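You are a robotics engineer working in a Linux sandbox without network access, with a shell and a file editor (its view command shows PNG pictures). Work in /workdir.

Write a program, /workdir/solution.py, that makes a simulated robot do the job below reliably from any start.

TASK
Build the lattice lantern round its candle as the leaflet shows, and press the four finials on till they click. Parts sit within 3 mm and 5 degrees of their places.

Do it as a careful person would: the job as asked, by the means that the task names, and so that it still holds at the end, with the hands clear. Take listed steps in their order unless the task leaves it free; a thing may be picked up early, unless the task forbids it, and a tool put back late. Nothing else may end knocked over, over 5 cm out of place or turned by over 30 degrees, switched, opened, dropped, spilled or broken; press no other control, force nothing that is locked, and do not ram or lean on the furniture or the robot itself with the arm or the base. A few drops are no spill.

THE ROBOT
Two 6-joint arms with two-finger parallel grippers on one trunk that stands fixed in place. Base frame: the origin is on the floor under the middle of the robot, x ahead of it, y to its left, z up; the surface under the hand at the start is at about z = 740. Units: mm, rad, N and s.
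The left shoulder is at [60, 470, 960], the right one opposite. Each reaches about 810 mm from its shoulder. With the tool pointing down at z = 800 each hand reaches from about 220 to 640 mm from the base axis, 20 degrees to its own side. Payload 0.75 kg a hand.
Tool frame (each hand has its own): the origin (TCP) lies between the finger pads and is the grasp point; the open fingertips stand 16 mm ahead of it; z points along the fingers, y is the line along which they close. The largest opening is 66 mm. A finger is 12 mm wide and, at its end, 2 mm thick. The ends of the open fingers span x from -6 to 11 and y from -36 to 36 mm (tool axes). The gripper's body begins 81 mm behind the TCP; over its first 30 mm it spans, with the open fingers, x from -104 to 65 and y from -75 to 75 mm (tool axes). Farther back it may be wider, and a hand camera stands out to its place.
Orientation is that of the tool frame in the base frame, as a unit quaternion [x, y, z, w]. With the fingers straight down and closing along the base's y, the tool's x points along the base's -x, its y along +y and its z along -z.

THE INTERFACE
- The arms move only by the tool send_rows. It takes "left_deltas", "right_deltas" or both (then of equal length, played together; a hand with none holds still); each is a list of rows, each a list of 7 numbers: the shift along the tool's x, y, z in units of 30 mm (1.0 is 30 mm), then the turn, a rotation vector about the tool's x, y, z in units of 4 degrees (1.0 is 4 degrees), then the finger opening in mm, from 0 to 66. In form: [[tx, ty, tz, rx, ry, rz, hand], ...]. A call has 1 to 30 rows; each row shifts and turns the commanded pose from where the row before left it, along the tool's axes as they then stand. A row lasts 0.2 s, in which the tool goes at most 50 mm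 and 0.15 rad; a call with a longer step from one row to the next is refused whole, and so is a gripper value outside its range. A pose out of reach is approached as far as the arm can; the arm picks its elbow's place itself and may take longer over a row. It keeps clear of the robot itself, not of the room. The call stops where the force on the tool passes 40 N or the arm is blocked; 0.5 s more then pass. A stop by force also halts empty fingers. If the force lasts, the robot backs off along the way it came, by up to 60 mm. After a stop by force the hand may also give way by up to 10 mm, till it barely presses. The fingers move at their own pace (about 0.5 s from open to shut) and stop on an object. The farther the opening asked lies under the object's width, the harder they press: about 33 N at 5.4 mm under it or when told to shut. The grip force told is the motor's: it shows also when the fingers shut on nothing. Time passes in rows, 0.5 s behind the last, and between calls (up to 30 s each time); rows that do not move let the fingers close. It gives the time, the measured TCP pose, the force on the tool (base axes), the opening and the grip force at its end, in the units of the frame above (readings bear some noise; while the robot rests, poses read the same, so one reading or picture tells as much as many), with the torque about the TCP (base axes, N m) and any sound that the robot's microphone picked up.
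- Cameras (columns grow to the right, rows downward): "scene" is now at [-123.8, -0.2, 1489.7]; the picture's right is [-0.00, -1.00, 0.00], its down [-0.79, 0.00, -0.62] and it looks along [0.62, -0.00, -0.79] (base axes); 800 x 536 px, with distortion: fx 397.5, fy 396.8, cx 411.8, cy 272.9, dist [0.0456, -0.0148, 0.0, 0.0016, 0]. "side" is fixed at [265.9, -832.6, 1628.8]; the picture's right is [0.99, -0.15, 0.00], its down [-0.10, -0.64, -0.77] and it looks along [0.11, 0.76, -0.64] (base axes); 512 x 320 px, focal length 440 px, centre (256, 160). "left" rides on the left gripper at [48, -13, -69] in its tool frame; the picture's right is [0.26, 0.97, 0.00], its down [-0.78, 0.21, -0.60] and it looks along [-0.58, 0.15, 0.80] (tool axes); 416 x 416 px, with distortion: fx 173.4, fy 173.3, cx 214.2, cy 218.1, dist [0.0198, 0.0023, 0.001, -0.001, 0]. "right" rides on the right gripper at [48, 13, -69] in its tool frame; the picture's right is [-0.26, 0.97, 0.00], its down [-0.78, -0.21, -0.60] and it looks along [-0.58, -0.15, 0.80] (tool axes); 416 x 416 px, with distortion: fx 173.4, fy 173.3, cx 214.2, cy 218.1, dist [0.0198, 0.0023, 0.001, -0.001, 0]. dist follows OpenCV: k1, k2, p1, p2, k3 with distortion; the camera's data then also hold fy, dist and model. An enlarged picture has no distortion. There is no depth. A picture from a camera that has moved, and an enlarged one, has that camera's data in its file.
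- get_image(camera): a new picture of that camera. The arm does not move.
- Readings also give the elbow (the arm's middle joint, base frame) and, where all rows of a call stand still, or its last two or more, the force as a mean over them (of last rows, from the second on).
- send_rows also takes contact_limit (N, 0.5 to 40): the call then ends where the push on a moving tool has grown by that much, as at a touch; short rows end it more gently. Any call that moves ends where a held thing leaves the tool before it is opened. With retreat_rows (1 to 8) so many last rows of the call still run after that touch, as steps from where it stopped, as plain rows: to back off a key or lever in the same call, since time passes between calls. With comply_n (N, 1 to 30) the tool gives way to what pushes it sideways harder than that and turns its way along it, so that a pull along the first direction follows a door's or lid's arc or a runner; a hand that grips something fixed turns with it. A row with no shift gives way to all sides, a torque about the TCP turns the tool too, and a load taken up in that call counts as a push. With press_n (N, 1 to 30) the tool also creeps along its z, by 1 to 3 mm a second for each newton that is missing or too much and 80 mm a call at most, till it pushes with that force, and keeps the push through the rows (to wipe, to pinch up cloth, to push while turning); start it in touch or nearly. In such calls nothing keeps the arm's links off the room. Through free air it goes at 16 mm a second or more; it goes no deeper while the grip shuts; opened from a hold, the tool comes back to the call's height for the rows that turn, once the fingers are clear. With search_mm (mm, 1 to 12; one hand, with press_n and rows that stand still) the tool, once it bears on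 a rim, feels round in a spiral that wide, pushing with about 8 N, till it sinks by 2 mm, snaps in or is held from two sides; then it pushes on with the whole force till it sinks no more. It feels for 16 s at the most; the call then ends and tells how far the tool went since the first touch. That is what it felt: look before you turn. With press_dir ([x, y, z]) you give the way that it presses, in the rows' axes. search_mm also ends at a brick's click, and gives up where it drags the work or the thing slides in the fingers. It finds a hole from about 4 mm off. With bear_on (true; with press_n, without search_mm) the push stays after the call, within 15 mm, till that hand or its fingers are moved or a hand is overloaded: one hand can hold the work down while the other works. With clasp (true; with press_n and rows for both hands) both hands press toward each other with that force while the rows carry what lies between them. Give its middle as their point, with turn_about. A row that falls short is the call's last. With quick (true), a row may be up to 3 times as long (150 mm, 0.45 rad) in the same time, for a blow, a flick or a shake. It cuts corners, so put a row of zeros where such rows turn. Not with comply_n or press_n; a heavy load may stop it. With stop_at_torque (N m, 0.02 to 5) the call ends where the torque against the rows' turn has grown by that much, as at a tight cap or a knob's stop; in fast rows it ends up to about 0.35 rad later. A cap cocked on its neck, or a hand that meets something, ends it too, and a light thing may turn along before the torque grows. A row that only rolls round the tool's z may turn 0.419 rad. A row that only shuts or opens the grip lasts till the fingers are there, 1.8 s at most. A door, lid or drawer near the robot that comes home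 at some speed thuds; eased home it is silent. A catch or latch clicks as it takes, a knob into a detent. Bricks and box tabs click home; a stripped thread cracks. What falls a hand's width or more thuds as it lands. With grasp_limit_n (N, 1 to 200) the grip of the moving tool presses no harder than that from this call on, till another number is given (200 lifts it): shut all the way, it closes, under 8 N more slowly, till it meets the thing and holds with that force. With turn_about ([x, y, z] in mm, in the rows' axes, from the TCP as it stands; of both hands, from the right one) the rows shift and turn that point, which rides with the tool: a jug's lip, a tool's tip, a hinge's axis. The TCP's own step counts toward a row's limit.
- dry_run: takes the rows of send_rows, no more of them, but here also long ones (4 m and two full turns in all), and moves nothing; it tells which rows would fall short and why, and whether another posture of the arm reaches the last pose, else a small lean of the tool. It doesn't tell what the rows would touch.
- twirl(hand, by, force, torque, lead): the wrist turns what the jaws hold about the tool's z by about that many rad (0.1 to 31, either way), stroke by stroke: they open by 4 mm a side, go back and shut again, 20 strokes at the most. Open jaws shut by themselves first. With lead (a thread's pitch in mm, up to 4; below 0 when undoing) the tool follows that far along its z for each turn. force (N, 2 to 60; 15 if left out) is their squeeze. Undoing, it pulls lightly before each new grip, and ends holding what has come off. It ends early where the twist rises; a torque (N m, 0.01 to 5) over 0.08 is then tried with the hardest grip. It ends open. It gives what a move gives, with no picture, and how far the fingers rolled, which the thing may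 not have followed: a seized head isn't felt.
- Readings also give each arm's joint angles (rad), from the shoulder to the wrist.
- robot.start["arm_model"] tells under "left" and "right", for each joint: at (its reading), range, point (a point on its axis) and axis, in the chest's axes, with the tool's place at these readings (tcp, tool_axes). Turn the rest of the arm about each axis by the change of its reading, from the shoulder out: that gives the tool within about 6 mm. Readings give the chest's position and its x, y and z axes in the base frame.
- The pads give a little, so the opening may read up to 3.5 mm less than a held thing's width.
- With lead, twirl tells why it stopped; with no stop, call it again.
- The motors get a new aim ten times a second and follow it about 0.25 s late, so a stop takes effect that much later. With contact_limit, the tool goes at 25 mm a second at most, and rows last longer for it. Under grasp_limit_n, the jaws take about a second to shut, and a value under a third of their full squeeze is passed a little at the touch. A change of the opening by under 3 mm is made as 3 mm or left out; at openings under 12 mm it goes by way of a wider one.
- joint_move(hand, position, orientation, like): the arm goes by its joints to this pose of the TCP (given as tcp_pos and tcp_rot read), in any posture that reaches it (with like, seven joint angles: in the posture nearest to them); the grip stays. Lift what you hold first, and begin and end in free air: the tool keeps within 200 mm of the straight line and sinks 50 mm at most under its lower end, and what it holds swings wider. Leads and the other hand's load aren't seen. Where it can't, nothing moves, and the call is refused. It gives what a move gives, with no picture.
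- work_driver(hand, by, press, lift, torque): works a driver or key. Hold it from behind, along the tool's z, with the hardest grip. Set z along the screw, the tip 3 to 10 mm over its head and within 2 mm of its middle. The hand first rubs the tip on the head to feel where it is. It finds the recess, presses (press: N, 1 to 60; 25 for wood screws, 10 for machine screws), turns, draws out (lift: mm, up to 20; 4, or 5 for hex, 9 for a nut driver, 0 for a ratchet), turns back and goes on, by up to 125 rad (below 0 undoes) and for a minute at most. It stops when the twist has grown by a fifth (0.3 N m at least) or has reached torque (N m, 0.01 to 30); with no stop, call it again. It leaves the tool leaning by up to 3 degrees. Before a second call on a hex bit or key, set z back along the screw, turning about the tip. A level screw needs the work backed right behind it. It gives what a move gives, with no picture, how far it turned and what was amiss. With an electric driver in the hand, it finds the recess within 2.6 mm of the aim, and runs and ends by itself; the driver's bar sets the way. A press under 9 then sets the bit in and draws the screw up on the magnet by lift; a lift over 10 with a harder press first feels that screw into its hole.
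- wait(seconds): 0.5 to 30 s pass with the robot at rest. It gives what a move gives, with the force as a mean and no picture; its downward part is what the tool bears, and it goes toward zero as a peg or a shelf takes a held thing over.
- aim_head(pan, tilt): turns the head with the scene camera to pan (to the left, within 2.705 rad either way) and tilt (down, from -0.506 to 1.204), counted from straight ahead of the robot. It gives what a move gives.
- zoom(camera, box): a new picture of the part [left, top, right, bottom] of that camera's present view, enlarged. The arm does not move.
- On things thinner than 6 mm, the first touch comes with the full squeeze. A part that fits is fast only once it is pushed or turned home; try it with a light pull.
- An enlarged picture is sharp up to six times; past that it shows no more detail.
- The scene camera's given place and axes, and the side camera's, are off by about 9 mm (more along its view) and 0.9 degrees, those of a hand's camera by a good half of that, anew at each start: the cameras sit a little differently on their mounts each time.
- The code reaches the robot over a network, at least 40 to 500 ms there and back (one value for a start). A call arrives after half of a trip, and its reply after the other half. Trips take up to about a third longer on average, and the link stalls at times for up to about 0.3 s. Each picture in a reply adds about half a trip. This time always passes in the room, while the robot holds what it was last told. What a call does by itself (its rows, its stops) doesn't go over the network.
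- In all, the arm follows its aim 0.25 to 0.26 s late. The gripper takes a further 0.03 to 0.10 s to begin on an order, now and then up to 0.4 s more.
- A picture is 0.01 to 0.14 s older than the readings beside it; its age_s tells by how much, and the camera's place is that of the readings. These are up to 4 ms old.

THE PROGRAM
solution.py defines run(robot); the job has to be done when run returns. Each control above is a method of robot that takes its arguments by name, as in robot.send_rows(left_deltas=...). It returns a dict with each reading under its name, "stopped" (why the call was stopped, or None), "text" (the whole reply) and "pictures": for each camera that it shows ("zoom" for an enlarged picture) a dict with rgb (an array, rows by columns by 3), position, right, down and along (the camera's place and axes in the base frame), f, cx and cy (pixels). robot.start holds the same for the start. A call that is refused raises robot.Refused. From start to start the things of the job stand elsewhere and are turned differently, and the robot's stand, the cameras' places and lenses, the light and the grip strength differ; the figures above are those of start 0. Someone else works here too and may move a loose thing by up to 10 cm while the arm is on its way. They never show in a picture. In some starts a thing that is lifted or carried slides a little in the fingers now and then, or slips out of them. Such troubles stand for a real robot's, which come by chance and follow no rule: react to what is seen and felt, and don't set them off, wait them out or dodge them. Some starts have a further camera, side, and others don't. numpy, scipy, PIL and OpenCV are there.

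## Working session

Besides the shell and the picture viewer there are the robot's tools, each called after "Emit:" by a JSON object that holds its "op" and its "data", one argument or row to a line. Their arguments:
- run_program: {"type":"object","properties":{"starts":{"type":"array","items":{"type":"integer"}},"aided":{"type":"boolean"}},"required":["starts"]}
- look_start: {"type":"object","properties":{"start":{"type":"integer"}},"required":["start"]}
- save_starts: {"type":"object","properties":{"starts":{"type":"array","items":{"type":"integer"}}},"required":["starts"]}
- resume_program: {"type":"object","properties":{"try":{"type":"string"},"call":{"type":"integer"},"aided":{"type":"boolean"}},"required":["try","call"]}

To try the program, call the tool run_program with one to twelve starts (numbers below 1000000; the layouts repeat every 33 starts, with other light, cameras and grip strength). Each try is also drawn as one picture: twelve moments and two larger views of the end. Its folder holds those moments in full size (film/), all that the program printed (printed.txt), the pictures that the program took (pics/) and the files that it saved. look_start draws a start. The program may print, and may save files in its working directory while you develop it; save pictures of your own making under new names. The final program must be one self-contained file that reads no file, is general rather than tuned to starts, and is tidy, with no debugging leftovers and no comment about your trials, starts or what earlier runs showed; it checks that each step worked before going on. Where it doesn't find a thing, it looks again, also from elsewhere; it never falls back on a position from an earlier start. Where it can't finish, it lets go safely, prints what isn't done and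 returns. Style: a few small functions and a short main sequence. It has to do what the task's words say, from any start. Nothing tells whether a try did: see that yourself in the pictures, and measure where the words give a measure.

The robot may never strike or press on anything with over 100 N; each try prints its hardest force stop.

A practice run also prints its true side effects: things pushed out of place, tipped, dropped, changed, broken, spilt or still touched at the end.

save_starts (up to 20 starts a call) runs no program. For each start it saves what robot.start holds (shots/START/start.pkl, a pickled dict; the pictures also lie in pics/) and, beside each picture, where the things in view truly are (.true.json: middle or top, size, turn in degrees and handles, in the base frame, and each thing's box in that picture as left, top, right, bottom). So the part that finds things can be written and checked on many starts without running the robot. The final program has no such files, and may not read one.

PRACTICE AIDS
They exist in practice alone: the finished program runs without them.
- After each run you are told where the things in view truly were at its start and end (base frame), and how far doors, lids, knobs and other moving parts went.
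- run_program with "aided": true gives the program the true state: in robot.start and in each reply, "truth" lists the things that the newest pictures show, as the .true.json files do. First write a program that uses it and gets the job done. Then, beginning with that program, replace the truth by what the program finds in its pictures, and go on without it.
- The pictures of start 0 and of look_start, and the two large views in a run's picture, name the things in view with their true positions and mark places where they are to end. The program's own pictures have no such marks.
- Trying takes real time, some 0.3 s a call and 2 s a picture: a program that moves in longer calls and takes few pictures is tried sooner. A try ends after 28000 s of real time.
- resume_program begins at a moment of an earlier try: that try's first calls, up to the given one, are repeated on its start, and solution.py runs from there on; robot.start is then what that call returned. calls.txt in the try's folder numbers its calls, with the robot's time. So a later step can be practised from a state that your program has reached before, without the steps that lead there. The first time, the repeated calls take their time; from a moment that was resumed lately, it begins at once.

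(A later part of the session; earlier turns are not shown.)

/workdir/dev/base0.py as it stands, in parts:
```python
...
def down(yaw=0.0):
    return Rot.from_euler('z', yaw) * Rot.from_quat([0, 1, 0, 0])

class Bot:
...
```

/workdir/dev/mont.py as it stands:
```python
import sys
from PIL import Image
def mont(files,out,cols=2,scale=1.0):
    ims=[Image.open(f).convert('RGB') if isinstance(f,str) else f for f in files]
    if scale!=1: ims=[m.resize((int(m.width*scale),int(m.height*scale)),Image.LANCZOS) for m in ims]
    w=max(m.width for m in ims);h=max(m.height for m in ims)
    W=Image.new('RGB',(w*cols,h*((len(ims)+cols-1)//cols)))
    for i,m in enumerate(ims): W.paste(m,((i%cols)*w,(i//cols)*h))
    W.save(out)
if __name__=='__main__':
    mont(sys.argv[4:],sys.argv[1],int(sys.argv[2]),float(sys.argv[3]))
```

```bash
cd /workdir; R=$(ls -d runs/* | tail -1); ls $R $R/pics | grep -v json| tr '\n' ' '; cat > dev/kin.py <<'E'
import numpy as np
from scipy.spatial.transform import Rotation as Rot
def Rz(a): c,s=np.cos(a),np.sin(a); return np.array([[c,-s,0],[s,c,0],[0,0,1.]])
def Ry(a): c,s=np.cos(a),np.sin(a); return np.array([[c,0,s],[0,1.,0],[-s,0,c]])
def Rx(a): c,s=np.cos(a),np.sin(a); return np.array([[1.,0,0],[0,c,-s],[0,s,c]])
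SH={'left':np.array([60,470,960.]),'right':np.array([60,-470,960.])}
SG={'left':-1,'right':1}
def fk(h,q):
    g=SG[h];R=Rz(g*q[0])@Ry(q[1]);p=SH[h]+R@[59.55,0,300]
    R=R@Ry(q[2]);p=p+R@[0,0,300];R=R@Rz(g*q[3])@Ry(q[4])@Rz(g*q[5])
    return p+R@[0,0,199.8],R
def ik(h,p,R):
    g=SG[h];w=p-R[:,2]*199.8-SH[h];a=np.arctan2(w[1],w[0]);r=np.hypot(w[0],w[1]);d=np.linalg.norm(w)
    L=np.hypot(59.55,300);k=np.arctan2(59.55,300)
    c=(d*d-L*L-300**2)/(2*L*300)
    if c>1: return None
    e=np.arccos(c);q1=np.arctan2(r,w[2])-np.arctan2(300*np.sin(e),L+300*np.cos(e))-k;q2=e+k
    M=(Rz(a)@Ry(q1+q2)).T@R
    q4=np.arccos(np.clip(M[2,2],-1,1));q3=np.arctan2(M[1,2],M[0,2]);q5=np.arctan2(M[2,1],-M[2,0])
    return np.array([g*a,q1,q2,g*q3,q4,g*q5])
E
python3 - <<E
import sys;sys.path.insert(0,'dev')
from kin import *
import pickle
np.set_printoptions(precision=1,suppress=True,linewidth=200)
log=pickle.load(open('$R/log.pkl','rb'))
for tag,t,c,cq,p,pq,F,q,st in log[:65]+log[65:70]+log[110:]:
    qc=ik('right',c,Rot.from_quat(cq).as_matrix());qm=ik('right',np.array(p),Rot.from_quat(pq).as_matrix())
    q=np.delete(q,2)
    print(tag,c,np.array(p)-c,(q-qc)*1000)
E
```

```text
runs/005_start0: calls.txt film film.png log.pkl pics printed.txt solution.py  runs/005_start0/pics: 000_left.png 000_right.png 000_scene.png 000_side.png 151_right.png 152_zoom.png 155_zoom.png 156_zoom.png 157_zoom.png go [ 380. -100.  940.] [-0.6  1.6  3.9] [ 2.3 -4.3 -6.1  2.   3.8  6.3]
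wait [ 380. -100.  940.] [-0.6  1.6  3.4] [ 2.3 -4.3 -4.1  2.   1.8  6.3]
wait [ 380. -100.  940.] [-0.5  1.4  3.3] [ 2.3 -4.3 -2.1  2.   1.8  6.3]
wait5 [ 380. -100.  940.] [-0.9  1.1  2.4] [ 2.3 -4.3 -2.1  2.   1.8  6.3]
zero [ 380. -100.  940.] [-0.9  1.1  2.3] [ 2.3 -4.3 -1.1  2.   1.8  6.3]
ax0 2 [ 382. -100.  940.] [-2.9  1.1  2.2] [ 5.3 -8.1  5.9  2.  -1.4  4.3]
ax0 2 [ 384. -100.  940.] [-3.6  0.1  1.2] [ 3.4 -8.9 10.   3.   0.4  1.4]
ax0 2 [ 386. -100.  940.] [-4.3  1.1  1.8] [ 6.5 -6.8  8.1  3.   1.1  3.5]
ax0 2 [ 388. -100.  940.] [-4.8  1.3  1.8] [ 7.5 -8.8  9.4  3.   0.8  4.5]
ax0 2 [ 390. -100.  940.] [-4.9  1.3  1.5] [ 7.5 -7.7  8.7  3.   1.4  5.5]
ax0 -2 [ 388. -100.  940.] [-2.6  1.4  1.4] [ 4.5 -2.8  0.4  5.   4.8  2.5]
ax0 -2 [ 386. -100.  940.] [-0.6  1.2  0.3] [ 1.5  2.2 -4.9  5.   4.1 -0.5]
ax0 -2 [ 384. -100.  940.] [ 1.   0.5 -0.4] [ -1.6   7.1 -11.    5.    6.4  -3.6]
ax0 -2 [ 382. -100.  940.] [ 2.4 -0.1 -2.1] [ -4.7  11.9 -12.1   5.    7.6  -6.7]
ax0 -2 [ 380. -100.  940.] [ 2.8 -0.1 -2.7] [ -5.7  16.7 -16.1   5.   10.8  -5.7]
ax0 -2 [ 378. -100.  940.] [ 2.8  0.6 -5. ] [ -5.8  19.5 -16.    5.    8.9  -5.8]
ax0 -2 [ 376. -100.  940.] [ 3.1  0.  -6.9] [ -7.   24.2 -14.9   5.    6.   -7. ]
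ax0 -2 [ 374. -100.  940.] [ 3.4  0.6 -6.9] [ -7.1  26.9 -20.6   5.    9.1  -7.1]
ax0 -2 [ 372. -100.  940.] [ 2.3 -0.2 -6.6] [ -6.2  19.6 -11.3   5.    5.1  -6.2]
ax0 -2 [ 370. -100.  940.] [ 3.3  0.2 -5.9] [ -6.4  22.2 -16.9   5.    8.1  -6.4]
ax0 2 [ 372. -100.  940.] [ 1.1  0.1 -5.5] [-3.2 15.6 -7.3  5.   5.1 -3.2]
ax0 2 [ 374. -100.  940.] [-0.9  0.2 -5.4] [-0.1 10.9  0.4  5.   2.1 -0.1]
ax0 2 [ 376. -100.  940.] [-3.1  0.2 -4.7] [3.  6.2 6.1 5.  3.  3. ]
ax0 2 [ 378. -100.  940.] [-2.9  0.8 -2. ] [3.2 1.5 4.  5.  2.9 1.2]
ax0 2 [ 380. -100.  940.] [-3.5  0.5 -0.3] [ 4.3 -3.3  4.9  5.   3.8  2.3]
ax1 2 [380. -98. 940.] [-2.   0.   2.8] [ 1.6 -6.8  1.1  5.   7.1 -1.4]
ax1 2 [380. -96. 940.] [-1.  -0.7  1.8] [-1.1 -3.4  0.5  5.   5.4 -4.1]
ax1 2 [380. -94. 940.] [ 0.5 -1.1  1.8] [-3.7 -2.1 -2.1  5.   6.6 -6.7]
ax1 2 [380. -92. 940.] [ 1.3 -2.   1.6] [-6.3 -2.8 -1.6  5.   3.7 -8.3]
ax1 2 [380. -90. 940.] [ 1.1 -2.2  1.7] [-6.9 -4.5  1.1  5.   3.8 -4.9]
ax1 -2 [380. -92. 940.] [1.3 0.2 1.2] [-4.3  1.2 -6.6  5.   2.7 -2.3]
ax1 -2 [380. -94. 940.] [ 0.2  1.2 -0.9] [-1.7  6.9 -8.1  5.   2.6  0.3]
ax1 -2 [380. -96. 940.] [-0.6  1.9 -3.3] [  0.9  12.6 -10.5   5.    5.4  -1.1]
ax1 -2 [380. -98. 940.] [-1.6  2.4 -6.6] [ 3.6 18.2 -6.9  5.   3.1  1.6]
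ax1 -2 [ 380. -100.  940.] [-2.   2.5 -7.5] [ 4.3 19.7 -6.1  5.   3.8  2.3]
ax1 -2 [ 380. -102.  940.] [-1.3  2.5 -7.7] [ 3.9 20.3 -6.3  5.   2.4 -0.1]
ax1 -2 [ 380. -104.  940.] [-1.7  2.9 -7.8] [ 4.6 20.7 -8.3  5.   2.   0.6]
ax1 -2 [ 380. -106.  940.] [-2.2  2.8 -7.5] [ 5.4 19.2 -5.3  5.   2.5  2.4]
ax1 -2 [ 380. -108.  940.] [-2.   2.6 -7. ] [ 5.1 17.5 -5.1  5.   2.   3.1]
ax1 -2 [ 380. -110.  940.] [-2.2  2.2 -6.5] [ 3.8 16.9 -4.9  5.   3.4  1.8]
ax1 2 [ 380. -108.  940.] [-2.3  0.1 -6.3] [ 1.1 11.5  3.9  5.   0.  -0.9]
ax1 2 [ 380. -106.  940.] [-1.5 -0.9 -4.6] [-1.6  6.2  5.7  5.   0.5 -3.6]
ax1 2 [ 380. -104.  940.] [-0.3 -1.5 -0.9] [-4.4  0.7  1.7  5.   4.  -6.4]
ax1 2 [ 380. -102.  940.] [ 0.2 -2.8 -0.1] [-7.1 -4.7  7.7  5.   0.4 -5.1]
ax1 2 [ 380. -100.  940.] [ 0.8 -2.5  1.6] [-5.7 -4.3  4.9  5.   1.8 -5.7]
ax2 2 [ 380. -100.  942.] [ 0.4 -2.2 -0.3] [-5.7 -2.9  5.4  5.  -0.1 -5.7]
ax2 2 [ 380. -100.  944.] [ 0.4 -2.2 -0.6] [-5.7 -1.5  4.9  5.   2.  -5.7]
ax2 2 [ 380. -100.  946.] [-0.3 -2.4 -2.5] [-4.7 -0.2  7.6  5.   0.1 -4.7]
ax2 2 [ 380. -100.  948.] [-0.5 -2.6 -3.3] [-4.7  2.   9.2  5.   1.2 -4.7]
ax2 2 [ 380. -100.  950.] [-0.8 -2.6 -4. ] [-4.7  3.2  8.   5.   2.2 -4.7]
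ax2 -2 [ 380. -100.  948.] [-0.6 -2.3 -1.8] [-4.7  2.   3.2  5.   6.2 -4.7]
ax2 -2 [ 380. -100.  946.] [ 0.1 -1.6  0.1] [-4.7  0.8 -1.4  5.   7.1 -4.7]
ax2 -2 [ 380. -100.  944.] [ 0.4 -1.2  2.1] [-4.7 -0.5 -6.1  5.  11.  -4.7]
ax2 -2 [ 380. -100.  942.] [ 1.2 -0.2  4.4] [ -4.7  -1.9 -10.6   5.    9.9  -4.7]
ax2 -2 [ 380. -100.  940.] [1.9 0.7 6.3] [ -4.7  -3.3 -15.1   5.   10.8  -4.7]
ax2 -2 [ 380. -100.  938.] [2.5 0.9 6.6] [ -4.7  -2.7 -17.6   5.   11.6  -4.7]
ax2 -2 [ 380. -100.  936.] [1.8 0.5 6.2] [ -4.7  -4.1 -12.9   5.   10.5  -4.7]
ax2 -2 [ 380. -100.  934.] [1.9 0.5 7.4] [ -4.7  -5.6 -14.3   5.   10.3  -4.7]
ax2 -2 [ 380. -100.  932.] [2.  0.8 7.7] [ -4.7  -7.2 -16.5   5.   11.1  -4.7]
ax2 -2 [ 380. -100.  930.] [2.1 0.8 7.2] [ -4.7  -4.7 -15.7   5.    9.9  -4.7]
ax2 2 [ 380. -100.  932.] [1.6 0.2 4.1] [-4.7 -3.2 -7.5  5.   4.1 -4.7]
ax2 2 [ 380. -100.  934.] [ 1.  -0.2  2. ] [-4.7 -1.6 -3.3  5.   2.3 -4.7]
ax2 2 [ 380. -100.  936.] [ 0.3 -0.6 -0.1] [-4.7 -0.1  1.1  5.   1.5 -4.7]
ax2 2 [ 380. -100.  938.] [-0.4 -1.6 -2. ] [-4.7  1.3  5.4  5.   0.6 -4.7]
ax2 2 [ 380. -100.  940.] [-0.3 -1.3 -2.6] [-4.7  2.7  4.9  5.  -1.2 -4.7]
go [440. -50. 930.] [-1.6  2.2  0.6] [  2.6  13.9 -26.3   5.   17.8   4.6]
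wait [440. -50. 930.] [0.7 4.5 4.5] [  2.6  14.9 -45.3   5.   17.8   4.6]
wait [440. -50. 930.] [0.7 4.3 4. ] [  2.6  16.9 -43.3   5.   19.8   4.6]
wait5 [440. -50. 930.] [0.5 3.9 2.7] [  2.6  16.9 -42.3   5.   19.8   4.6]
zero [440. -50. 930.] [0.5 3.8 2.6] [  2.6  18.9 -42.3   5.   19.8   4.6]
ax2 2 [440. -50. 932.] [ 1.4 -0.9  1.7] [ -4.4  10.8 -26.4   7.   19.1  -2.4]
ax2 2 [440. -50. 934.] [ 1.2 -1.   0.9] [ -4.4  11.5 -22.3   7.   18.2  -2.4]
ax2 2 [440. -50. 936.] [ 1.7 -0.4  2.7] [ -4.4  15.1 -36.9   7.   25.2  -2.4]
ax2 2 [440. -50. 938.] [ 1.3 -0.8  0.6] [ -4.4  11.5 -26.2   7.   19.1  -2.4]
ax2 2 [440. -50. 940.] [ 1.1 -1.1 -0.6] [ -4.4  13.7 -21.1   7.   15.8  -2.4]
ax2 -2 [440. -50. 938.] [ 1.4 -0.7  1.3] [ -4.4   9.5 -24.2   7.   17.1  -2.4]
ax2 -2 [440. -50. 936.] [ 1.9 -0.1  2. ] [ -4.4  10.1 -24.9   7.   15.2  -2.4]
ax2 -2 [440. -50. 934.] [2.  0.1 3.9] [ -4.4  12.5 -36.3   7.   23.2  -2.4]
ax2 -2 [440. -50. 932.] [2.4 0.6 5.6] [ -4.4  12.8 -41.4   7.   24.1  -2.4]
ax2 -2 [440. -50. 930.] [1.6 0.  3.2] [ -4.4   7.9 -26.3   7.   17.8  -2.4]
ax2 -2 [440. -50. 928.] [1.6 0.2 4. ] [ -4.4   8.9 -29.8   7.   18.3  -2.4]
ax2 -2 [440. -50. 926.] [ 1.6 -0.1  3.1] [ -4.4   8.8 -24.2   7.   15.8  -2.4]
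ax2 -2 [440. -50. 924.] [1.8 0.2 4.9] [ -4.4   9.5 -33.3   7.   21.1  -2.4]
ax2 -2 [440. -50. 922.] [2.  0.7 5.3] [ -4.4   8.2 -34.1   7.   19.4  -2.4]
ax2 -2 [440. -50. 920.] [1.9 0.5 4.9] [ -4.4   6.7 -29.8   7.   17.5  -2.4]
ax2 2 [440. -50. 922.] [ 1.3 -0.2  2.4] [ -4.4  10.2 -26.1   7.   19.4  -2.4]
ax2 2 [440. -50. 924.] [ 0.8 -0.6  0.6] [ -4.4   9.5 -19.3   7.   17.1  -2.4]
ax2 2 [440. -50. 926.] [ 0.9 -0.5  0.5] [ -2.4   9.8 -22.2   7.   16.8  -2.4]
ax2 2 [440. -50. 928.] [ 0.9 -0.4  0.1] [ -2.4  10.9 -22.8   7.   16.3  -2.4]
ax2 2 [440. -50. 930.] [ 0.6 -0.7 -1.9] [ -2.4   9.9 -14.3   7.   12.8  -2.4]
```

```bash
cd /workdir; P=runs/005_start0/pics; python3 dev/mont.py /tmp/a.png 3 1.4 $P/151_right.png $P/152_zoom.png $P/155_zoom.png;  python3 dev/mont.py /tmp/b.png 2 1 $P/15[67]_zoom.png; cat $P/15[67]_zoom.json
```

```text
{"position": [-123.8, -0.2, 1489.7], "right": [-0.0021, -1.0, 0.0], "down": [-0.7858, 0.0017, -0.6185], "along": [0.6185, -0.0013, -0.7858], "f": 1192.2, "cx": 286.7, "cy": 456.2, "age_s": 0.108}{"position": [265.9, -832.6, 1628.8], "right": [0.9888, -0.149, 0.0], "down": [-0.096, -0.6369, -0.765], "along": [0.114, 0.7564, -0.644], "f": 1004.8, "cx": 224.0, "cy": 182.9, "age_s": 0.129}
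```

View /tmp/a.png

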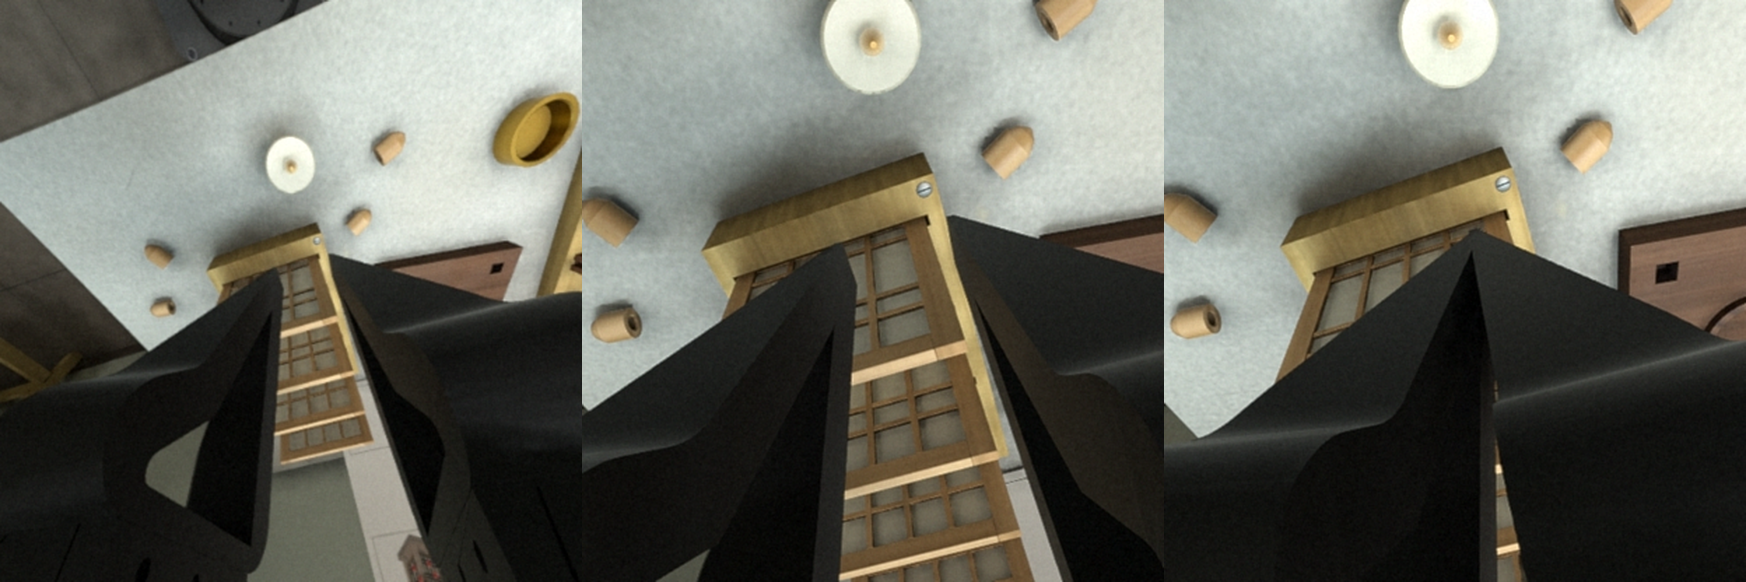

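View /tmp/b.png

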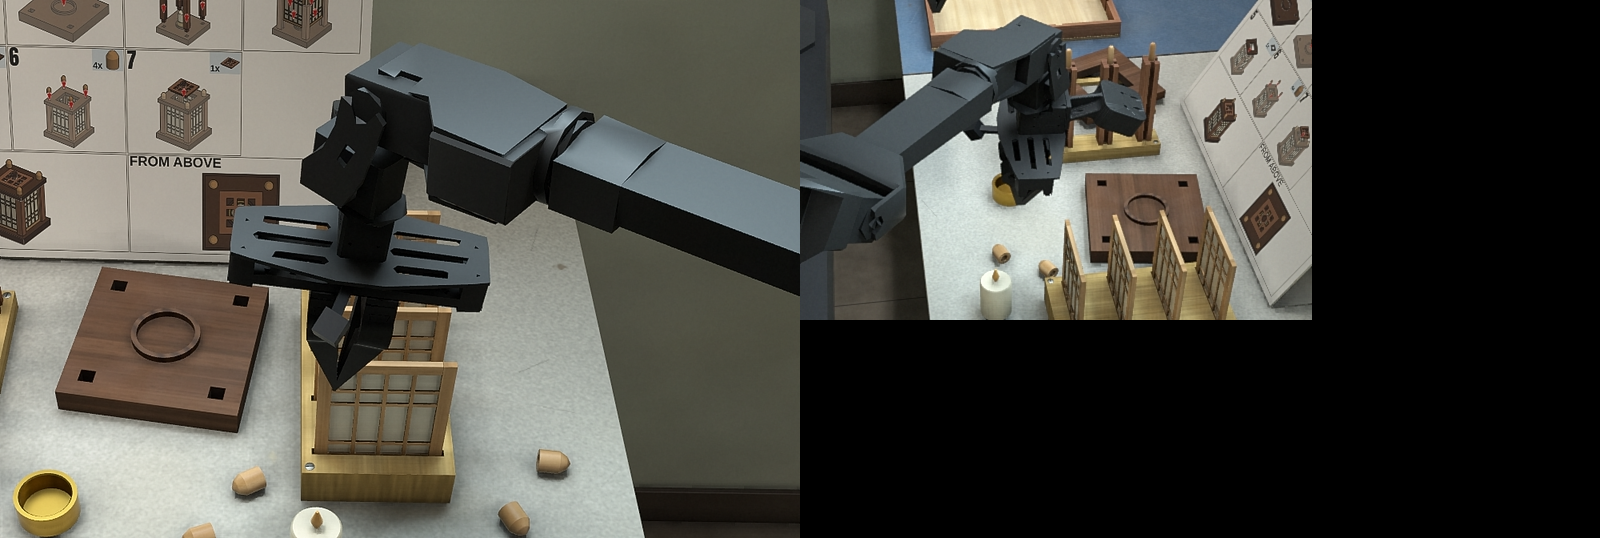

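```bash
cd /workdir; cat > dev/vis.py <<'E'
import numpy as np, cv2, json
from scipy.spatial import ConvexHull
from scipy.spatial.transform import Rotation as Rot
from PIL import Image
from kin import *
def T(p=(0,0,0),R=None):
    M=np.eye(4);M[:3,3]=p
    if R is not None:M[:3,:3]=R
    return M
def inv(M): return T(-M[:3,:3].T@M[:3,3],M[:3,:3].T)
def app(M,P): return np.asarray(P)@M[:3,:3].T+M[:3,3]
def nudge(M,d): return T(M[:3,3]+d[:3],Rot.from_rotvec(d[3:]).as_matrix()@M[:3,:3])
def diff(A,B): return np.r_[A[:3,3]-B[:3,3],Rot.from_matrix(A[:3,:3]@B[:3,:3].T).as_rotvec()]
class View:
    def __init__(s,d):
        s.rgb=np.asarray(d['rgb']);s.f=d['f'];s.c=np.array([d['cx'],d['cy']],float)
        s.T=T(d['position'],Rot.from_matrix(np.array([d['right'],d['down'],d['along']]).T).as_matrix())
        s.img=cv2.GaussianBlur(s.rgb.astype(np.float32),(0,0),0.8)
    def proj(s,P):
        x=app(inv(s.T),P);return x[...,:2]/x[...,2:]*s.f+s.c
    def hit(s,uv,z):
        uv=np.asarray(uv,float);d=np.concatenate([(uv-s.c)/s.f,np.ones(uv.shape[:-1]+(1,))],-1)@s.T[:3,:3].T
        return s.T[:3,3]+d*((z-s.T[2,3])/d[...,2:])
def load(path):
    path=path[:-4] if path.endswith('.png') else path
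    d=json.load(open(path+'.json'));d['rgb']=np.array(Image.open(path+'.png').convert('RGB'));return View(d)
E
cat > /tmp/m1.py <<'E'
import sys;sys.path.insert(0,'/workdir/dev')
from vis import *
np.set_printoptions(precision=1,suppress=True,linewidth=200)
P='/workdir/runs/003_start0/pics/'
v=load(P+'010_zoom')
for z in (762,):
  c=v.hit([[282,118],[613,159],[553,416],[188,367]],z);print(c,np.linalg.norm(c-np.roll(c,1,0),axis=1))
  h=v.hit([[316,155],[558,185],[511,369],[251,335]],z);print(h,np.linalg.norm(h-np.roll(h,1,0),axis=1))
  h=v.hit([[497,356],[528,360],[526,383],[492,379]],z);print(h,np.linalg.norm(h-np.roll(h,1,0),axis=1))
print(v.hit([[553,448],[193,401]],740))
h=v.hit([[338,249],[350,249],[466,249],[478,249]],768);print(h)
E
python3 /tmp/m1.py
```

```text
[[663.1 161.8 762. ]
 [636.6  14.1 762. ]
 [489.3  37.1 762. ]
 [515.7 186.3 762. ]] [149.4 150.1 149.1 151.6]
[[639.4 144.7 762. ]
 [620.5  37.9 762. ]
 [514.3  54.7 762. ]
 [533.1 162.4 762. ]] [107.7 108.4 107.5 109.3]
[[521.4  60.7 762. ]
 [519.2  48.  762. ]
 [506.7  48.4 762. ]
 [508.9  62.3 762. ]] [12.5 12.9 12.4 14. ]
[[490.7  37.8 740. ]
 [516.2 187.7 740. ]]
[[576.3 129.4 768. ]
 [576.3 124.4 768. ]
 [576.2  75.5 768. ]
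 [576.2  70.5 768. ]]
```

```bash
cd /workdir; cat dev/kin.py dev/base0.py > solution.py; cat >> solution.py <<'E'
def jgo(b,h,p,R,grip=None):
    p0,R0=b.cmd[h];q0=ik(h,p0,R0.as_matrix());q1=ik(h,np.array(p,float),R)
    n=int(np.ceil(np.max(np.abs(q1-q0)/np.array([.04,.04,.05,.06,.06,.1]))))+1
    rows=[]
    for i in range(1,n+1):
        pp,RR=fk(h,q0+(q1-q0)*i/n);rows+=b.rows(h,pp,Rot.from_matrix(RR),grip,step=45,turn=.14)
    rows+=[[0,0,0,0,0,0,b.grip[h]]]*2
    for i in range(0,len(rows),30): r=b.r.send_rows(**{h+'_deltas':rows[i:i+30]})
    return r
def run(robot):
    b=Bot(robot); log=[]; rng=np.random.default_rng(1)
    base=np.array([t['centre'] for t in robot.start['truth'] if t['name']=='lantern base'][0],float);base[2]=762
    park={'left':[250,520,1050],'right':[250,-520,1050]}
    for h in park: jgo(b,h,park[h],down().as_matrix())
    robot.zoom(camera='scene',box=[330,170,470,290])
    for h in ('left','right'):
        k=0;poses=[]
        while len(poses)<22:
            d=base-SH[h];az=np.arctan2(d[1],d[0])+rng.uniform(-1,1);tilt=rng.choice([0,0,0.4,0.7]);roll=rng.uniform(-2.6,2.6)
            R=Rz(az)@Ry(np.pi-tilt)@Rz(roll)
            p=base-R@[rng.uniform(45,90),rng.uniform(-25,25),rng.uniform(175,215)]
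            q=ik(h,p,R)
            if q is None or q[2]<0.6 or q[4]>2.1 or q[4]<0.3 or abs(q[5])>2.9 or p[2]<945: continue
            poses.append((q[5],p,R))
        for _,p,R in poses:
            jgo(b,h,p+[0,0,15],R);r=jgo(b,h,p,R)
            z=robot.zoom(camera=h,box=[94,20,334,260])['pictures']['zoom']
            log.append((h,p,R,{k:v for k,v in r.items() if k not in('pictures','text','truth')},z))
        jgo(b,h,park[h],down().as_matrix())
    pickle.dump(log,open('log.pkl','wb'))
E
```

```text
(no output)
```

Emit:
{"op": "run_program", "data": {
  "starts": [12],
  "aided": true
}}

```text
start 12: the program ran to its end; ended at 413 s after 155 calls; force stops 0; side effects: none; picture: runs/006_start12/film.png
truly, at the start (base frame, mm): lantern base middle [457.0, 47.0, 754.0], turned 87.0 degrees; brass candle socket middle [290.0, 249.0, 751.0], turned 168.0 degrees; battery candle middle [471.0, -267.0, 774.0], turned -54.0 degrees; grooved post middle [391.0, 195.0, 830.0], turned -90.0 degrees; grooved post middle [447.0, 195.0, 830.0], turned -90.0 degrees; grooved post middle [503.0, 195.0, 830.0], turned -90.0 degrees; grooved post middle [559.0, 195.0, 830.0], turned -90.0 degrees; lattice pane middle [394.0, -130.0, 810.0], turned -90.0 degrees; lattice pane middle [448.0, -130.0, 810.0], turned -90.0 degrees; lattice pane middle [502.0, -130.0, 810.0], turned -90.0 degrees; lattice pane middle [556.0, -130.0, 810.0], turned -90.0 degrees; crown frame middle [531.0, 306.0, 755.0], turned -176.0 degrees; lattice grille middle [346.0, 385.0, 758.0], turned 44.0 degrees; finial middle [580.0, 27.0, 749.0], turned 108.0 degrees; finial middle [279.0, -100.0, 749.0], turned 139.0 degrees; finial middle [619.0, -269.0, 749.0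], turned -42.0 degrees
truly, at the end (base frame, mm): lantern base middle [457.0, 47.0, 754.0], turned 87.0 degrees; brass candle socket middle [290.0, 249.0, 751.0], turned 168.0 degrees; battery candle middle [471.0, -267.0, 774.0], turned -54.0 degrees; grooved post middle [391.0, 195.0, 830.0], turned -90.0 degrees; grooved post middle [447.0, 195.0, 830.0], turned -90.0 degrees; grooved post middle [503.0, 195.0, 830.0], turned -90.0 degrees; grooved post middle [559.0, 195.0, 830.0], turned -90.0 degrees; lattice pane middle [394.0, -130.0, 810.0], turned -90.0 degrees; lattice pane middle [448.0, -130.0, 810.0], turned -90.0 degrees; lattice pane middle [502.0, -130.0, 810.0], turned -90.0 degrees; lattice pane middle [556.0, -130.0, 810.0], turned -90.0 degrees; crown frame middle [531.0, 306.0, 755.0], turned -176.0 degrees; lattice grille middle [346.0, 385.0, 758.0], turned 44.0 degrees; finial middle [580.0, 27.0, 749.0], turned 108.0 degrees; finial middle [279.0, -100.0, 749.0], turned 139.0 degrees; finial middle [619.0, -269.0, 749.0], turned -42.0 degrees
```

```bash
cd /workdir; R=$(ls -d runs/* | tail -1); python3 dev/mont.py /tmp/a.png 8 0.55 $(ls $R/pics/*zoom.png | sed -n '2,17p;24,31p')
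```

```text
(no output)
```

View /tmp/a.png

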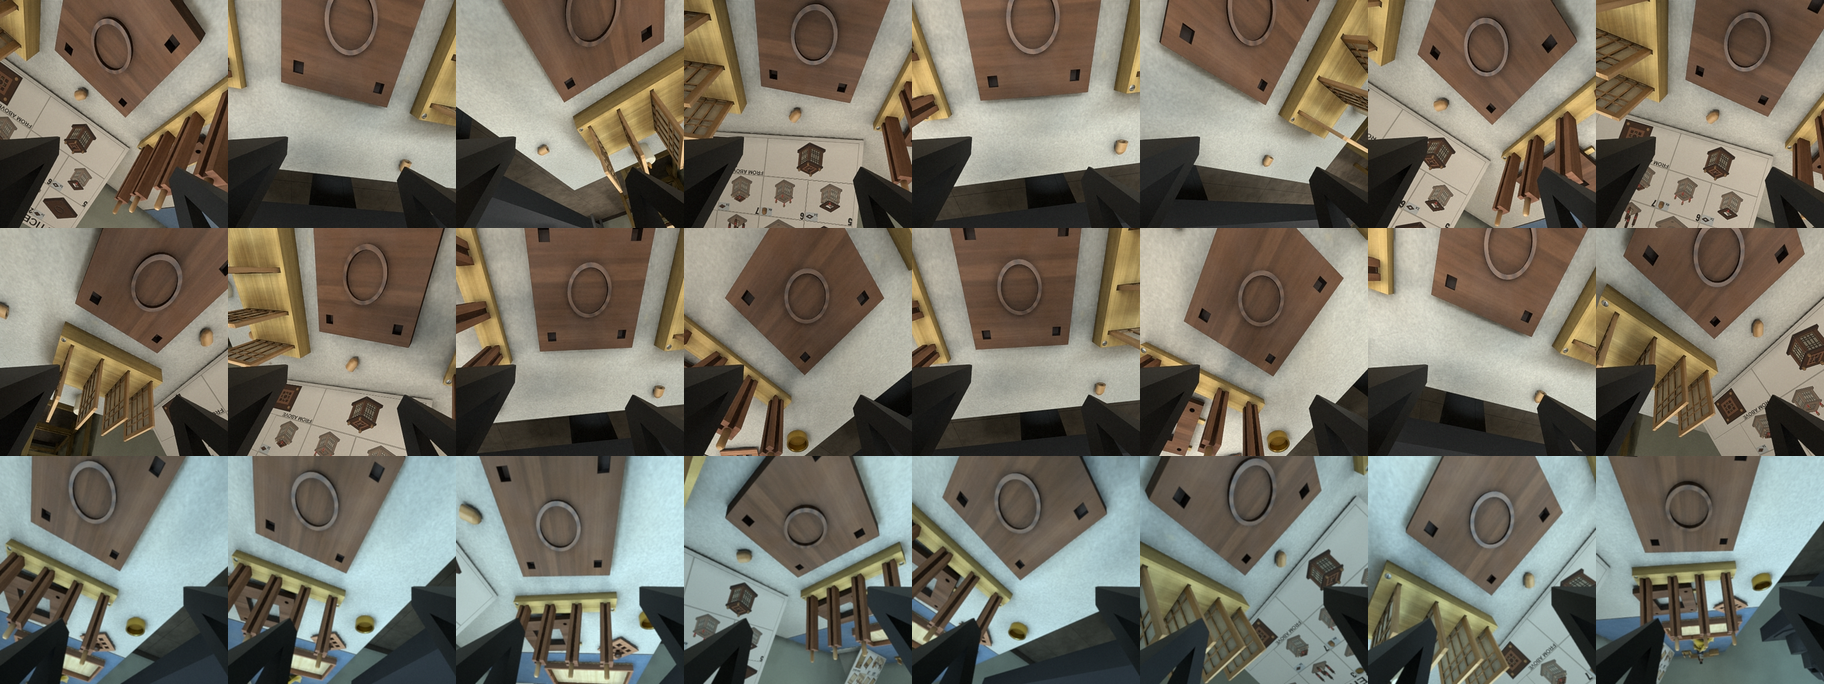

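```bash
cd /workdir; cat >> dev/vis.py <<'E'

class Shape:
    """Edges to match, and convex solids that hide what lies behind them."""
    def __init__(s): s.pts=np.zeros((0,3));s.tan=np.zeros((0,3));s.solids=[];s.cones=[]
    def line(s,a,b,step=5.0):
        a,b=np.array(a,float),np.array(b,float);L=np.linalg.norm(b-a);n=max(2,int(round(L/step)))
        s.pts=np.vstack([s.pts,a+np.outer((np.arange(n)+1)/(n+1),b-a)]);s.tan=np.vstack([s.tan,np.tile((b-a)/L,(n,1))]);return s
    def loop(s,P,step=5.0):
        for i in range(len(P)): s.line(P[i-1],P[i],step)
        return s
    def square(s,half,z,at=(0,0),step=5.0):
        hx,hy=np.broadcast_to(half,2);return s.loop([(at[0]+a*hx,at[1]+b*hy,z) for a,b in CORNERS],step)
    def circle(s,r,z,at=(0,0),n=24):
        a=np.arange(n)*2*np.pi/n
        s.pts=np.vstack([s.pts,np.c_[at[0]+r*np.cos(a),at[1]+r*np.sin(a),np.full(n,z)]]);s.tan=np.vstack([s.tan,np.c_[-np.sin(a),np.cos(a),0*a]]);return s
    def solid(s,V):
        e=np.unique(np.round(ConvexHull(V).equations,4),axis=0);s.solids.append(e);return s
    def block(s,half,z0,z1,at=(0,0),edges=True,step=5.0):
        hx,hy=np.broadcast_to(half,2);C=[(at[0]+a*hx,at[1]+b*hy) for a,b in CORNERS]
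        if edges:
            s.square(half,z0,at,step).square(half,z1,at,step)
            for c in C: s.line((*c,z0),(*c,z1),step)
        return s.solid([(*c,z) for c in C for z in (z0,z1)])
    def turned(s,profile):
        a=np.arange(16)*np.pi/8
        s.cones+=list(zip(profile[:-1],profile[1:]))
        return s.solid([(r*np.cos(t),r*np.sin(t),z) for r,z in profile for t in a])
    def outline(s,eye):
        P,D=[s.pts],[s.tan];rho=np.hypot(eye[0],eye[1]);az=np.arctan2(eye[1],eye[0])
        for (r0,z0),(r1,z1) in s.cones:
            c=(r0+(r1-r0)*(eye[2]-z0)/(z1-z0))/max(rho,1e-6)
            if abs(c)>=0.98: continue
            for t in (az+np.arccos(c),az-np.arccos(c)):
                u=np.array([np.cos(t),np.sin(t),0]);a=r0*u+[0,0,z0];b=r1*u+[0,0,z1];n=int(np.clip((z1-z0)/2,2,8))
                P.append(a+np.outer((np.arange(n)+.5)/n,b-a));D.append(np.tile((b-a)/np.linalg.norm(b-a),(n,1)))
        return np.vstack(P),np.vstack(D)
    def hides(s,eye,P,shrink=0.15):
        hid=np.zeros(len(P),bool)
        for e in s.solids:
            a=e[:,:3]@eye+e[:,3]+shrink;d=(P-eye)@e[:,:3].T
            t=-a/np.where(np.abs(d)<1e-9,1e-9,d)
            hid|=np.maximum(np.where(d<0,t,-1).max(1),0)<np.minimum(np.where(d>=0,t,2).min(1),1)
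        return hid
CORNERS=[(1,1),(-1,1),(-1,-1),(1,-1)]

def visible(view,shape,M,others=()):
    eye=view.T[:3,3];P,D=shape.outline(app(inv(M),eye));P=app(M,P);D=D@M[:3,:3].T
    x=app(inv(view.T),P);ok=x[:,2]>8;P,D=P[ok],D[ok]
    uv=view.proj(P);h,w=view.img.shape[:2];ok=(uv>4).all(1)&(uv<[w-5,h-5]).all(1);P,D=P[ok],D[ok]
    for sh,O in [(shape,M),*others]:
        if len(P): ok=~sh.hides(app(inv(O),eye),app(inv(O),P));P,D=P[ok],D[ok]
    return P,D

def profiles(view,P,D,reach):
    """Per edge point: edge strength along its normal, and pixels of normal shift per mm."""
    uv=view.proj(P);t=view.proj(P+D*0.01)-uv;t/=np.linalg.norm(t,axis=1,keepdims=True)+1e-12;n=t[:,::-1]*[1,-1]
    G=np.stack([((view.proj(P+e*0.01)-uv)*n).sum(1)*100 for e in np.eye(3)],1)
    k=np.arange(-reach-1,reach+2);I=0;C=0
    for o in (-2,0,2):
        m=(uv[:,None]+o*t[:,None]+k[None,:,None]*n[:,None]).astype(np.float32)
        I=I+cv2.remap(view.img,m[...,0],m[...,1],cv2.INTER_LINEAR,borderMode=cv2.BORDER_REPLICATE)/3
    g=np.linalg.norm(I[:,2:]-I[:,:-2],axis=2)/2
    lum=cv2.blur(I.mean(2),(9,1))[:,1:-1]
    return g/(lum+40),G,uv,n

def search(S,J,sigma,rng):
    """The step within about 2 sigma that lays most edge points on edges."""
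    reach=S.shape[1]//2;S=S/(S+0.12);mean=np.zeros(len(sigma));L=np.diag(sigma);rows=np.arange(len(S))
    pop=rng.normal(size=(3000,len(sigma)))*sigma;pop[0]=0
    spread=np.median(np.linalg.norm(J*sigma,axis=1))
    for scale in 0.4*0.62**np.arange(9):
        blur=max(spread*scale*0.6,0.7)
        B=cv2.GaussianBlur(S,(0,1),sigmaX=blur,sigmaY=0.01)
        B=B-0.7*cv2.GaussianBlur(S,(0,1),sigmaX=blur*3,sigmaY=0.01)
        idx=np.clip(np.rint(pop@J.T).astype(int)+reach,0,2*reach)
        score=B[rows,idx].mean(1)*(1-0.015*((pop/sigma)**2).sum(1))
        best=pop[np.argsort(-score)[:60]]
        pop=np.vstack([best,np.repeat(best,14,0)+jitter(J,sigma,blur*1.2,840,rng)])
        if blur==0.7: break
    return best[0]
def jitter(J,sigma,px,n,rng):
    H=J.T@J/len(J)/px**2*len(sigma)+np.diag(4/sigma**2)
    return rng.multivariate_normal(np.zeros(len(sigma)),np.linalg.inv(H),n)
def peaks(S,width):
    reach=S.shape[1]//2;k=np.arange(1,2*reach)-reach
    top=(S[:,1:-1]>=S[:,:-2])&(S[:,1:-1]>S[:,2:])
    val=S[:,1:-1]/(S[:,1:-1]+0.12)*top*np.exp(-0.5*(k/width)**2)
    i=val.argmax(1)+1;r=np.arange(len(S));a,b,c=S[r,i-1],S[r,i],S[r,i+1]
    off=i-reach+np.clip(0.5*(a-c)/np.minimum(a-2*b+c,-1e-9),-.5,.5)
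    return off,np.where(val.max(1)>0,b**2/(b**2+0.06**2),0)

def fit(views,parts,M0,sigma,others=(),seed=0):
    """parts: [(shape, pose in the body)]; the body's pose is fitted near M0."""
    sigma=np.array(sigma,float)*[1,1,1,np.pi/180,np.pi/180,np.pi/180];rng=np.random.default_rng(seed);M=M0
    def terms(M,reach):
        Ss,Js=[],[];placed=[(sh,M@L) for sh,L in parts]
        for v in views:
            for i,(sh,O) in enumerate(placed):
                P,D=visible(v,sh,O,placed[:i]+placed[i+1:]+list(others))
                if len(P):
                    S,G,_,_=profiles(v,P,D,reach);Ss.append(S);Js.append(np.c_[G,np.cross(P-M[:3,3],G)])
        return np.vstack(Ss),np.vstack(Js)
    S,J=terms(M,2);reach=int(np.clip(2.5*np.percentile(np.linalg.norm(J*sigma,axis=1),90),6,90))
    S,J=terms(M,reach);M=nudge(M,search(S,J,sigma,rng))
    if reach>15:
        S,J=terms(M,max(reach//3,8));M=nudge(M,search(S,J,sigma/3,rng))
    for width in (3,2,1.5,1.2,1.2):
        S,J=terms(M,7);r,w=peaks(S,width+1);w=w/(1+(r/width)**2)**2
        H=J.T@(J*w[:,None])/4+np.diag(sigma**-2.)
        M=nudge(M,np.linalg.solve(H,J.T@(w*r)/4-diff(M,M0)/sigma**2))
    return M,w.mean(),np.linalg.inv(H)
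def draw(view,placed,scale=1,color=(0,255,0)):
    im=cv2.resize(view.rgb,None,fx=scale,fy=scale,interpolation=cv2.INTER_CUBIC)
    for i,(sh,O) in enumerate(placed):
        P,D=visible(view,sh,O,placed[:i]+placed[i+1:])
        for u in (view.proj(P)+.5)*scale-.5: cv2.circle(im,(int(round(u[0]*8)),int(round(u[1]*8))),7,color,-1,cv2.LINE_AA,3)
    return Image.fromarray(im)
E
cat > dev/models.py <<'E'
from vis import *
def base_shape(h=22,pitch=54,m=6.5,ri=24.7,ro=29.4,rh=6):
    s=Shape().block(75,0,h,step=8)
    for a,b in CORNERS: s.square(m,h,(a*pitch,b*pitch),step=3)
    return s.circle(ri,h+rh).circle(ro,h+rh)
E
cat > /tmp/c1.py <<'E'
import sys;sys.path.insert(0,'/workdir/dev')
from models import *;from mont import mont
import pickle,time
np.set_printoptions(precision=1,suppress=True,linewidth=200)
log=pickle.load(open('/workdir/runs/006_start12/log.pkl','rb'))
B=T([457,47,740],Rz(np.radians(87)));sh=base_shape();ims=[];out=[]
for h,p,R,r,z in log:
    v=View(z);t=time.time()
    # turn about the camera
    C=T(v.T[:3,3]);L=inv(C)@B
    M,q,cov=fit([v],[(sh,L)],C,[7,7,7,2.5,2.5,2.5])
    cam=C@inv(M)@v.T
    tool=T(r[h+'_tcp_pos'],Rot.from_quat(r[h+'_tcp_rot']).as_matrix());X=inv(tool)@v.T
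    d=diff(cam@inv(X),tool);d[3:]*=57.3
    print(h,np.round(np.delete(r[h+'_joint angles'],2),2).tolist(),d,round(q,2),np.sqrt(np.diag(cov))[:3],round(time.time()-t,2))
    ims.append(draw(v,[(sh,M@L)]));out.append((h,tool,X,cam,q,r))
pickle.dump(out,open('/tmp/cal12.pkl','wb'))
mont(ims[:10]+ims[22:27],'/tmp/a.png',5,0.9)
E
python3 /tmp/c1.py
```

```text
left [1.06, 0.19, 1.85, -0.79, 0.79, 1.86] [-3.8  2.3 -0.5 -3.1  2.8  0.9] 0.78 [1.3 2.1 1.8] 0.04
left [0.92, 0.61, 1.02, -0.01, 1.5, -2.33] [-6.9 -2.6  2.8 -3.2  1.2  0.9] 0.75 [4.5 3.5 0.8] 0.02
left [0.75, 0.44, 1.35, 0.35, 1.13, -1.8] [-2.4 -2.9  8.1 -3.3  0.7  2.1] 0.78 [2.8 2.8 2. ] 0.02
left [0.9, 0.55, 1.06, -0.29, 1.24, 0.76] [-3.4 -2.9  2.5 -3.8  1.7  0.3] 0.83 [2.7 3.  1.7] 0.02
left [0.89, 0.55, 1.14, -0.01, 1.45, -2.64] [-6.3 -1.8  2.8 -3.4  1.1  1.1] 0.71 [4.5 3.6 0.9] 0.02
left [0.82, 0.26, 1.66, 0.27, 0.89, -2.29] [-2.1 -0.7  6.7 -3.2  0.8  2.4] 0.71 [3.5 2.6 1.6] 0.02
left [0.89, 0.42, 1.33, -0.33, 1.14, 1.36] [-3.3 -1.5  1.2 -3.8  1.5  0.5] 0.81 [2.3 2.6 1.3] 0.03
left [0.85, 0.5, 1.15, -0.2, 1.14, 0.89] [-2.5 -2.3  3.5 -3.9  1.5  0.4] 0.8 [3.  3.1 1.7] 0.02
left [0.82, 0.43, 1.4, 0.15, 0.94, -0.61] [-2.1 -2.   7.1 -3.8  1.2  1.8] 0.75 [2.  2.3 1.4] 0.03
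left [0.57, 0.59, 1.11, 0.32, 1.19, 0.19] [ 2.2 -1.3  8.7 -4.3  0.4  1.5] 0.81 [3.3 2.3 1.3] 0.02
left [0.82, 0.61, 0.98, 0.0, 1.55, -2.67] [-4.1 -1.6  3.5 -3.7  1.3  0.7] 0.82 [3.3 3.2 0.9] 0.03
left [0.77, 0.65, 0.94, -0.0, 1.54, 2.8] [-1.9 -1.3  3.1 -3.8  1.1  0.8] 0.83 [3.2 3.  0.6] 0.03
left [0.87, 0.76, 0.69, -0.0, 1.7, -2.63] [-4.  -1.9  3.1 -3.4  1.4  0.3] 0.83 [3.6 3.4 0.7] 0.02
left [0.76, 0.72, 0.83, 0.0, 1.6, 2.57] [-1.4 -1.4  3.1 -3.9  1.1  0.7] 0.83 [3.  2.8 0.6] 0.03
left [0.92, 0.6, 1.02, -0.0, 1.53, -2.19] [-6.8 -3.   3.2 -3.1  1.4  0.8] 0.72 [4.6 3.7 1. ] 0.02
left [0.95, 0.62, 1.01, -0.25, 1.19, -0.12] [-3.5 -3.7  2.7 -3.4  2.2  0.5] 0.8 [2.4 2.7 1.3] 0.02
left [0.52, 0.34, 1.57, 0.74, 1.02, -2.15] [ 3.   1.9 10.6 -3.1  0.1  3. ] 0.78 [2.6 2.1 2. ] 0.02
left [0.73, 0.77, 0.72, 0.0, 1.66, 2.16] [-0.1 -1.8  3.1 -4.   1.1  0.5] 0.83 [3.  3.1 0.7] 0.03
left [0.88, 0.5, 1.26, -0.3, 1.11, 1.43] [-2.2 -1.2  2.3 -3.9  1.5  0.6] 0.79 [2.5 2.5 1.3] 0.02
left [0.74, 0.55, 1.06, -0.0, 1.53, 2.32] [-1.7 -2.6  3.3 -3.8  0.9  0.8] 0.81 [3.7 4.1 0.7] 0.02
left [0.67, 0.85, 0.55, 0.0, 1.76, 1.91] [-0.1 -2.7  3.3 -3.7  0.7  0.1] 0.8 [3.6 4.3 1. ] 0.02
left [0.83, 0.47, 1.29, 0.0, 1.0, -0.62] [-2.8 -1.7  6.  -3.8  1.5  1.4] 0.77 [2.4 2.3 1.3] 0.03
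right [0.93, 0.63, 1.0, 0.14, 1.17, -1.38] [ 2.4  1.2  4.5  1.6  3.6 -1.2] 0.72 [2.4 2.4 1.8] 0.03
right [0.89, 0.65, 0.96, 0.21, 1.23, -1.38] [ 2.9  1.3  5.8  1.9  3.6 -1.1] 0.73 [2.5 2.2 1.7] 0.03
right [0.94, 0.66, 0.97, 0.04, 1.14, -0.82] [ 4.8 -1.2  2.6  1.7  3.5 -1.4] 0.69 [2.4 2.  1.6] 0.03
right [1.0, 0.35, 1.62, -0.29, 0.52, 0.03] [11.5 -8.3  1.   1.   3.5 -3.2] 0.7 [1.8 1.5 1.5] 0.04
right [0.86, 0.65, 1.0, 0.23, 1.2, -1.84] [ 0.6  2.5  6.9  1.8  3.6 -1.3] 0.75 [2.4 2.1 1.3] 0.03
right [1.16, 0.6, 1.24, -0.7, 1.05, 1.94] [  3.6 -16.8  -5.7   0.4   3.4  -3. ] 0.69 [1.3 1.9 1.5] 0.03
right [1.04, 0.7, 0.91, -0.33, 1.29, 1.7] [ -1.2 -11.7  -3.2   0.8   3.4  -1.7] 0.75 [2.  2.4 1.4] 0.03
right [0.65, 0.57, 1.25, 0.66, 1.05, -1.47] [ 8.7  0.8 11.7  2.9  3.  -1.5] 0.71 [2.4 1.3 1.5] 0.03
right [0.86, 0.85, 0.67, 0.24, 1.36, -0.98] [ 4.9 -0.3  6.2  1.9  3.5 -0.6] 0.76 [2.3 2.  1.6] 0.02
right [0.85, 0.67, 1.01, 0.25, 1.2, -1.88] [ 1.   2.7  7.4  1.8  3.7 -1.4] 0.74 [2.1 1.8 1.2] 0.03
right [1.0, 0.31, 1.72, 0.02, 0.43, -1.01] [10.  -2.6  3.9  1.   3.7 -3. ] 0.72 [1.4 1.4 1.9] 0.03
right [1.02, 0.67, 0.99, -0.09, 1.11, -0.53] [ 5.7 -2.6  0.5  1.4  3.5 -1.8] 0.64 [1.9 1.7 1.4] 0.03
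right [0.96, 0.55, 1.19, -0.26, 1.11, 1.75] [ -2.8 -11.   -3.3   0.9   2.9  -2.1] 0.64 [2.3 2.4 1.5] 0.03
right [1.11, 0.57, 1.22, -0.62, 0.93, 0.96] [  8.2 -14.3  -3.3   0.9   3.3  -2.9] 0.67 [1.6 2.2 2. ] 0.02
right [0.94, 0.63, 1.0, 0.09, 1.15, -1.07] [ 4.   0.1  3.3  1.7  3.6 -1.4] 0.71 [2.4 2.2 1.9] 0.02
right [1.1, 0.74, 0.84, -0.22, 1.24, -1.02] [ 3.7 -1.1 -0.8  1.   3.8 -1.6] 0.66 [2.  2.7 1.5] 0.03
right [0.83, 0.67, 0.97, 0.04, 1.15, 0.66] [  3.8 -10.2   0.2   2.3   3.2  -1.4] 0.73 [2.2 1.9 1.3] 0.03
right [0.66, 0.56, 1.29, 0.67, 1.04, -2.19] [ 5.6  2.4 13.6  2.8  3.2 -1.5] 0.71 [2.1 1.4 1.5] 0.03
right [0.8, 0.58, 1.17, 0.29, 1.15, -2.72] [-3.7  1.7  7.6  1.9  3.3 -1.5] 0.79 [3.2 2.1 1.3] 0.03
right [1.12, 0.5, 1.41, -0.66, 0.82, 0.95] [  9.8 -15.3  -2.8   1.    3.4  -3.3] 0.68 [1.4 1.8 1.5] 0.03
right [1.06, 0.71, 0.89, -0.13, 1.18, -0.65] [ 4.8 -1.5 -0.   1.1  3.5 -1.6] 0.68 [2.1 2.4 1.6] 0.03
right [1.05, 0.64, 1.03, -0.38, 1.34, 2.14] [ -5.  -10.3  -4.2   0.3   3.2  -2.3] 0.7 [2.2 3.7 1.7] 0.02
```

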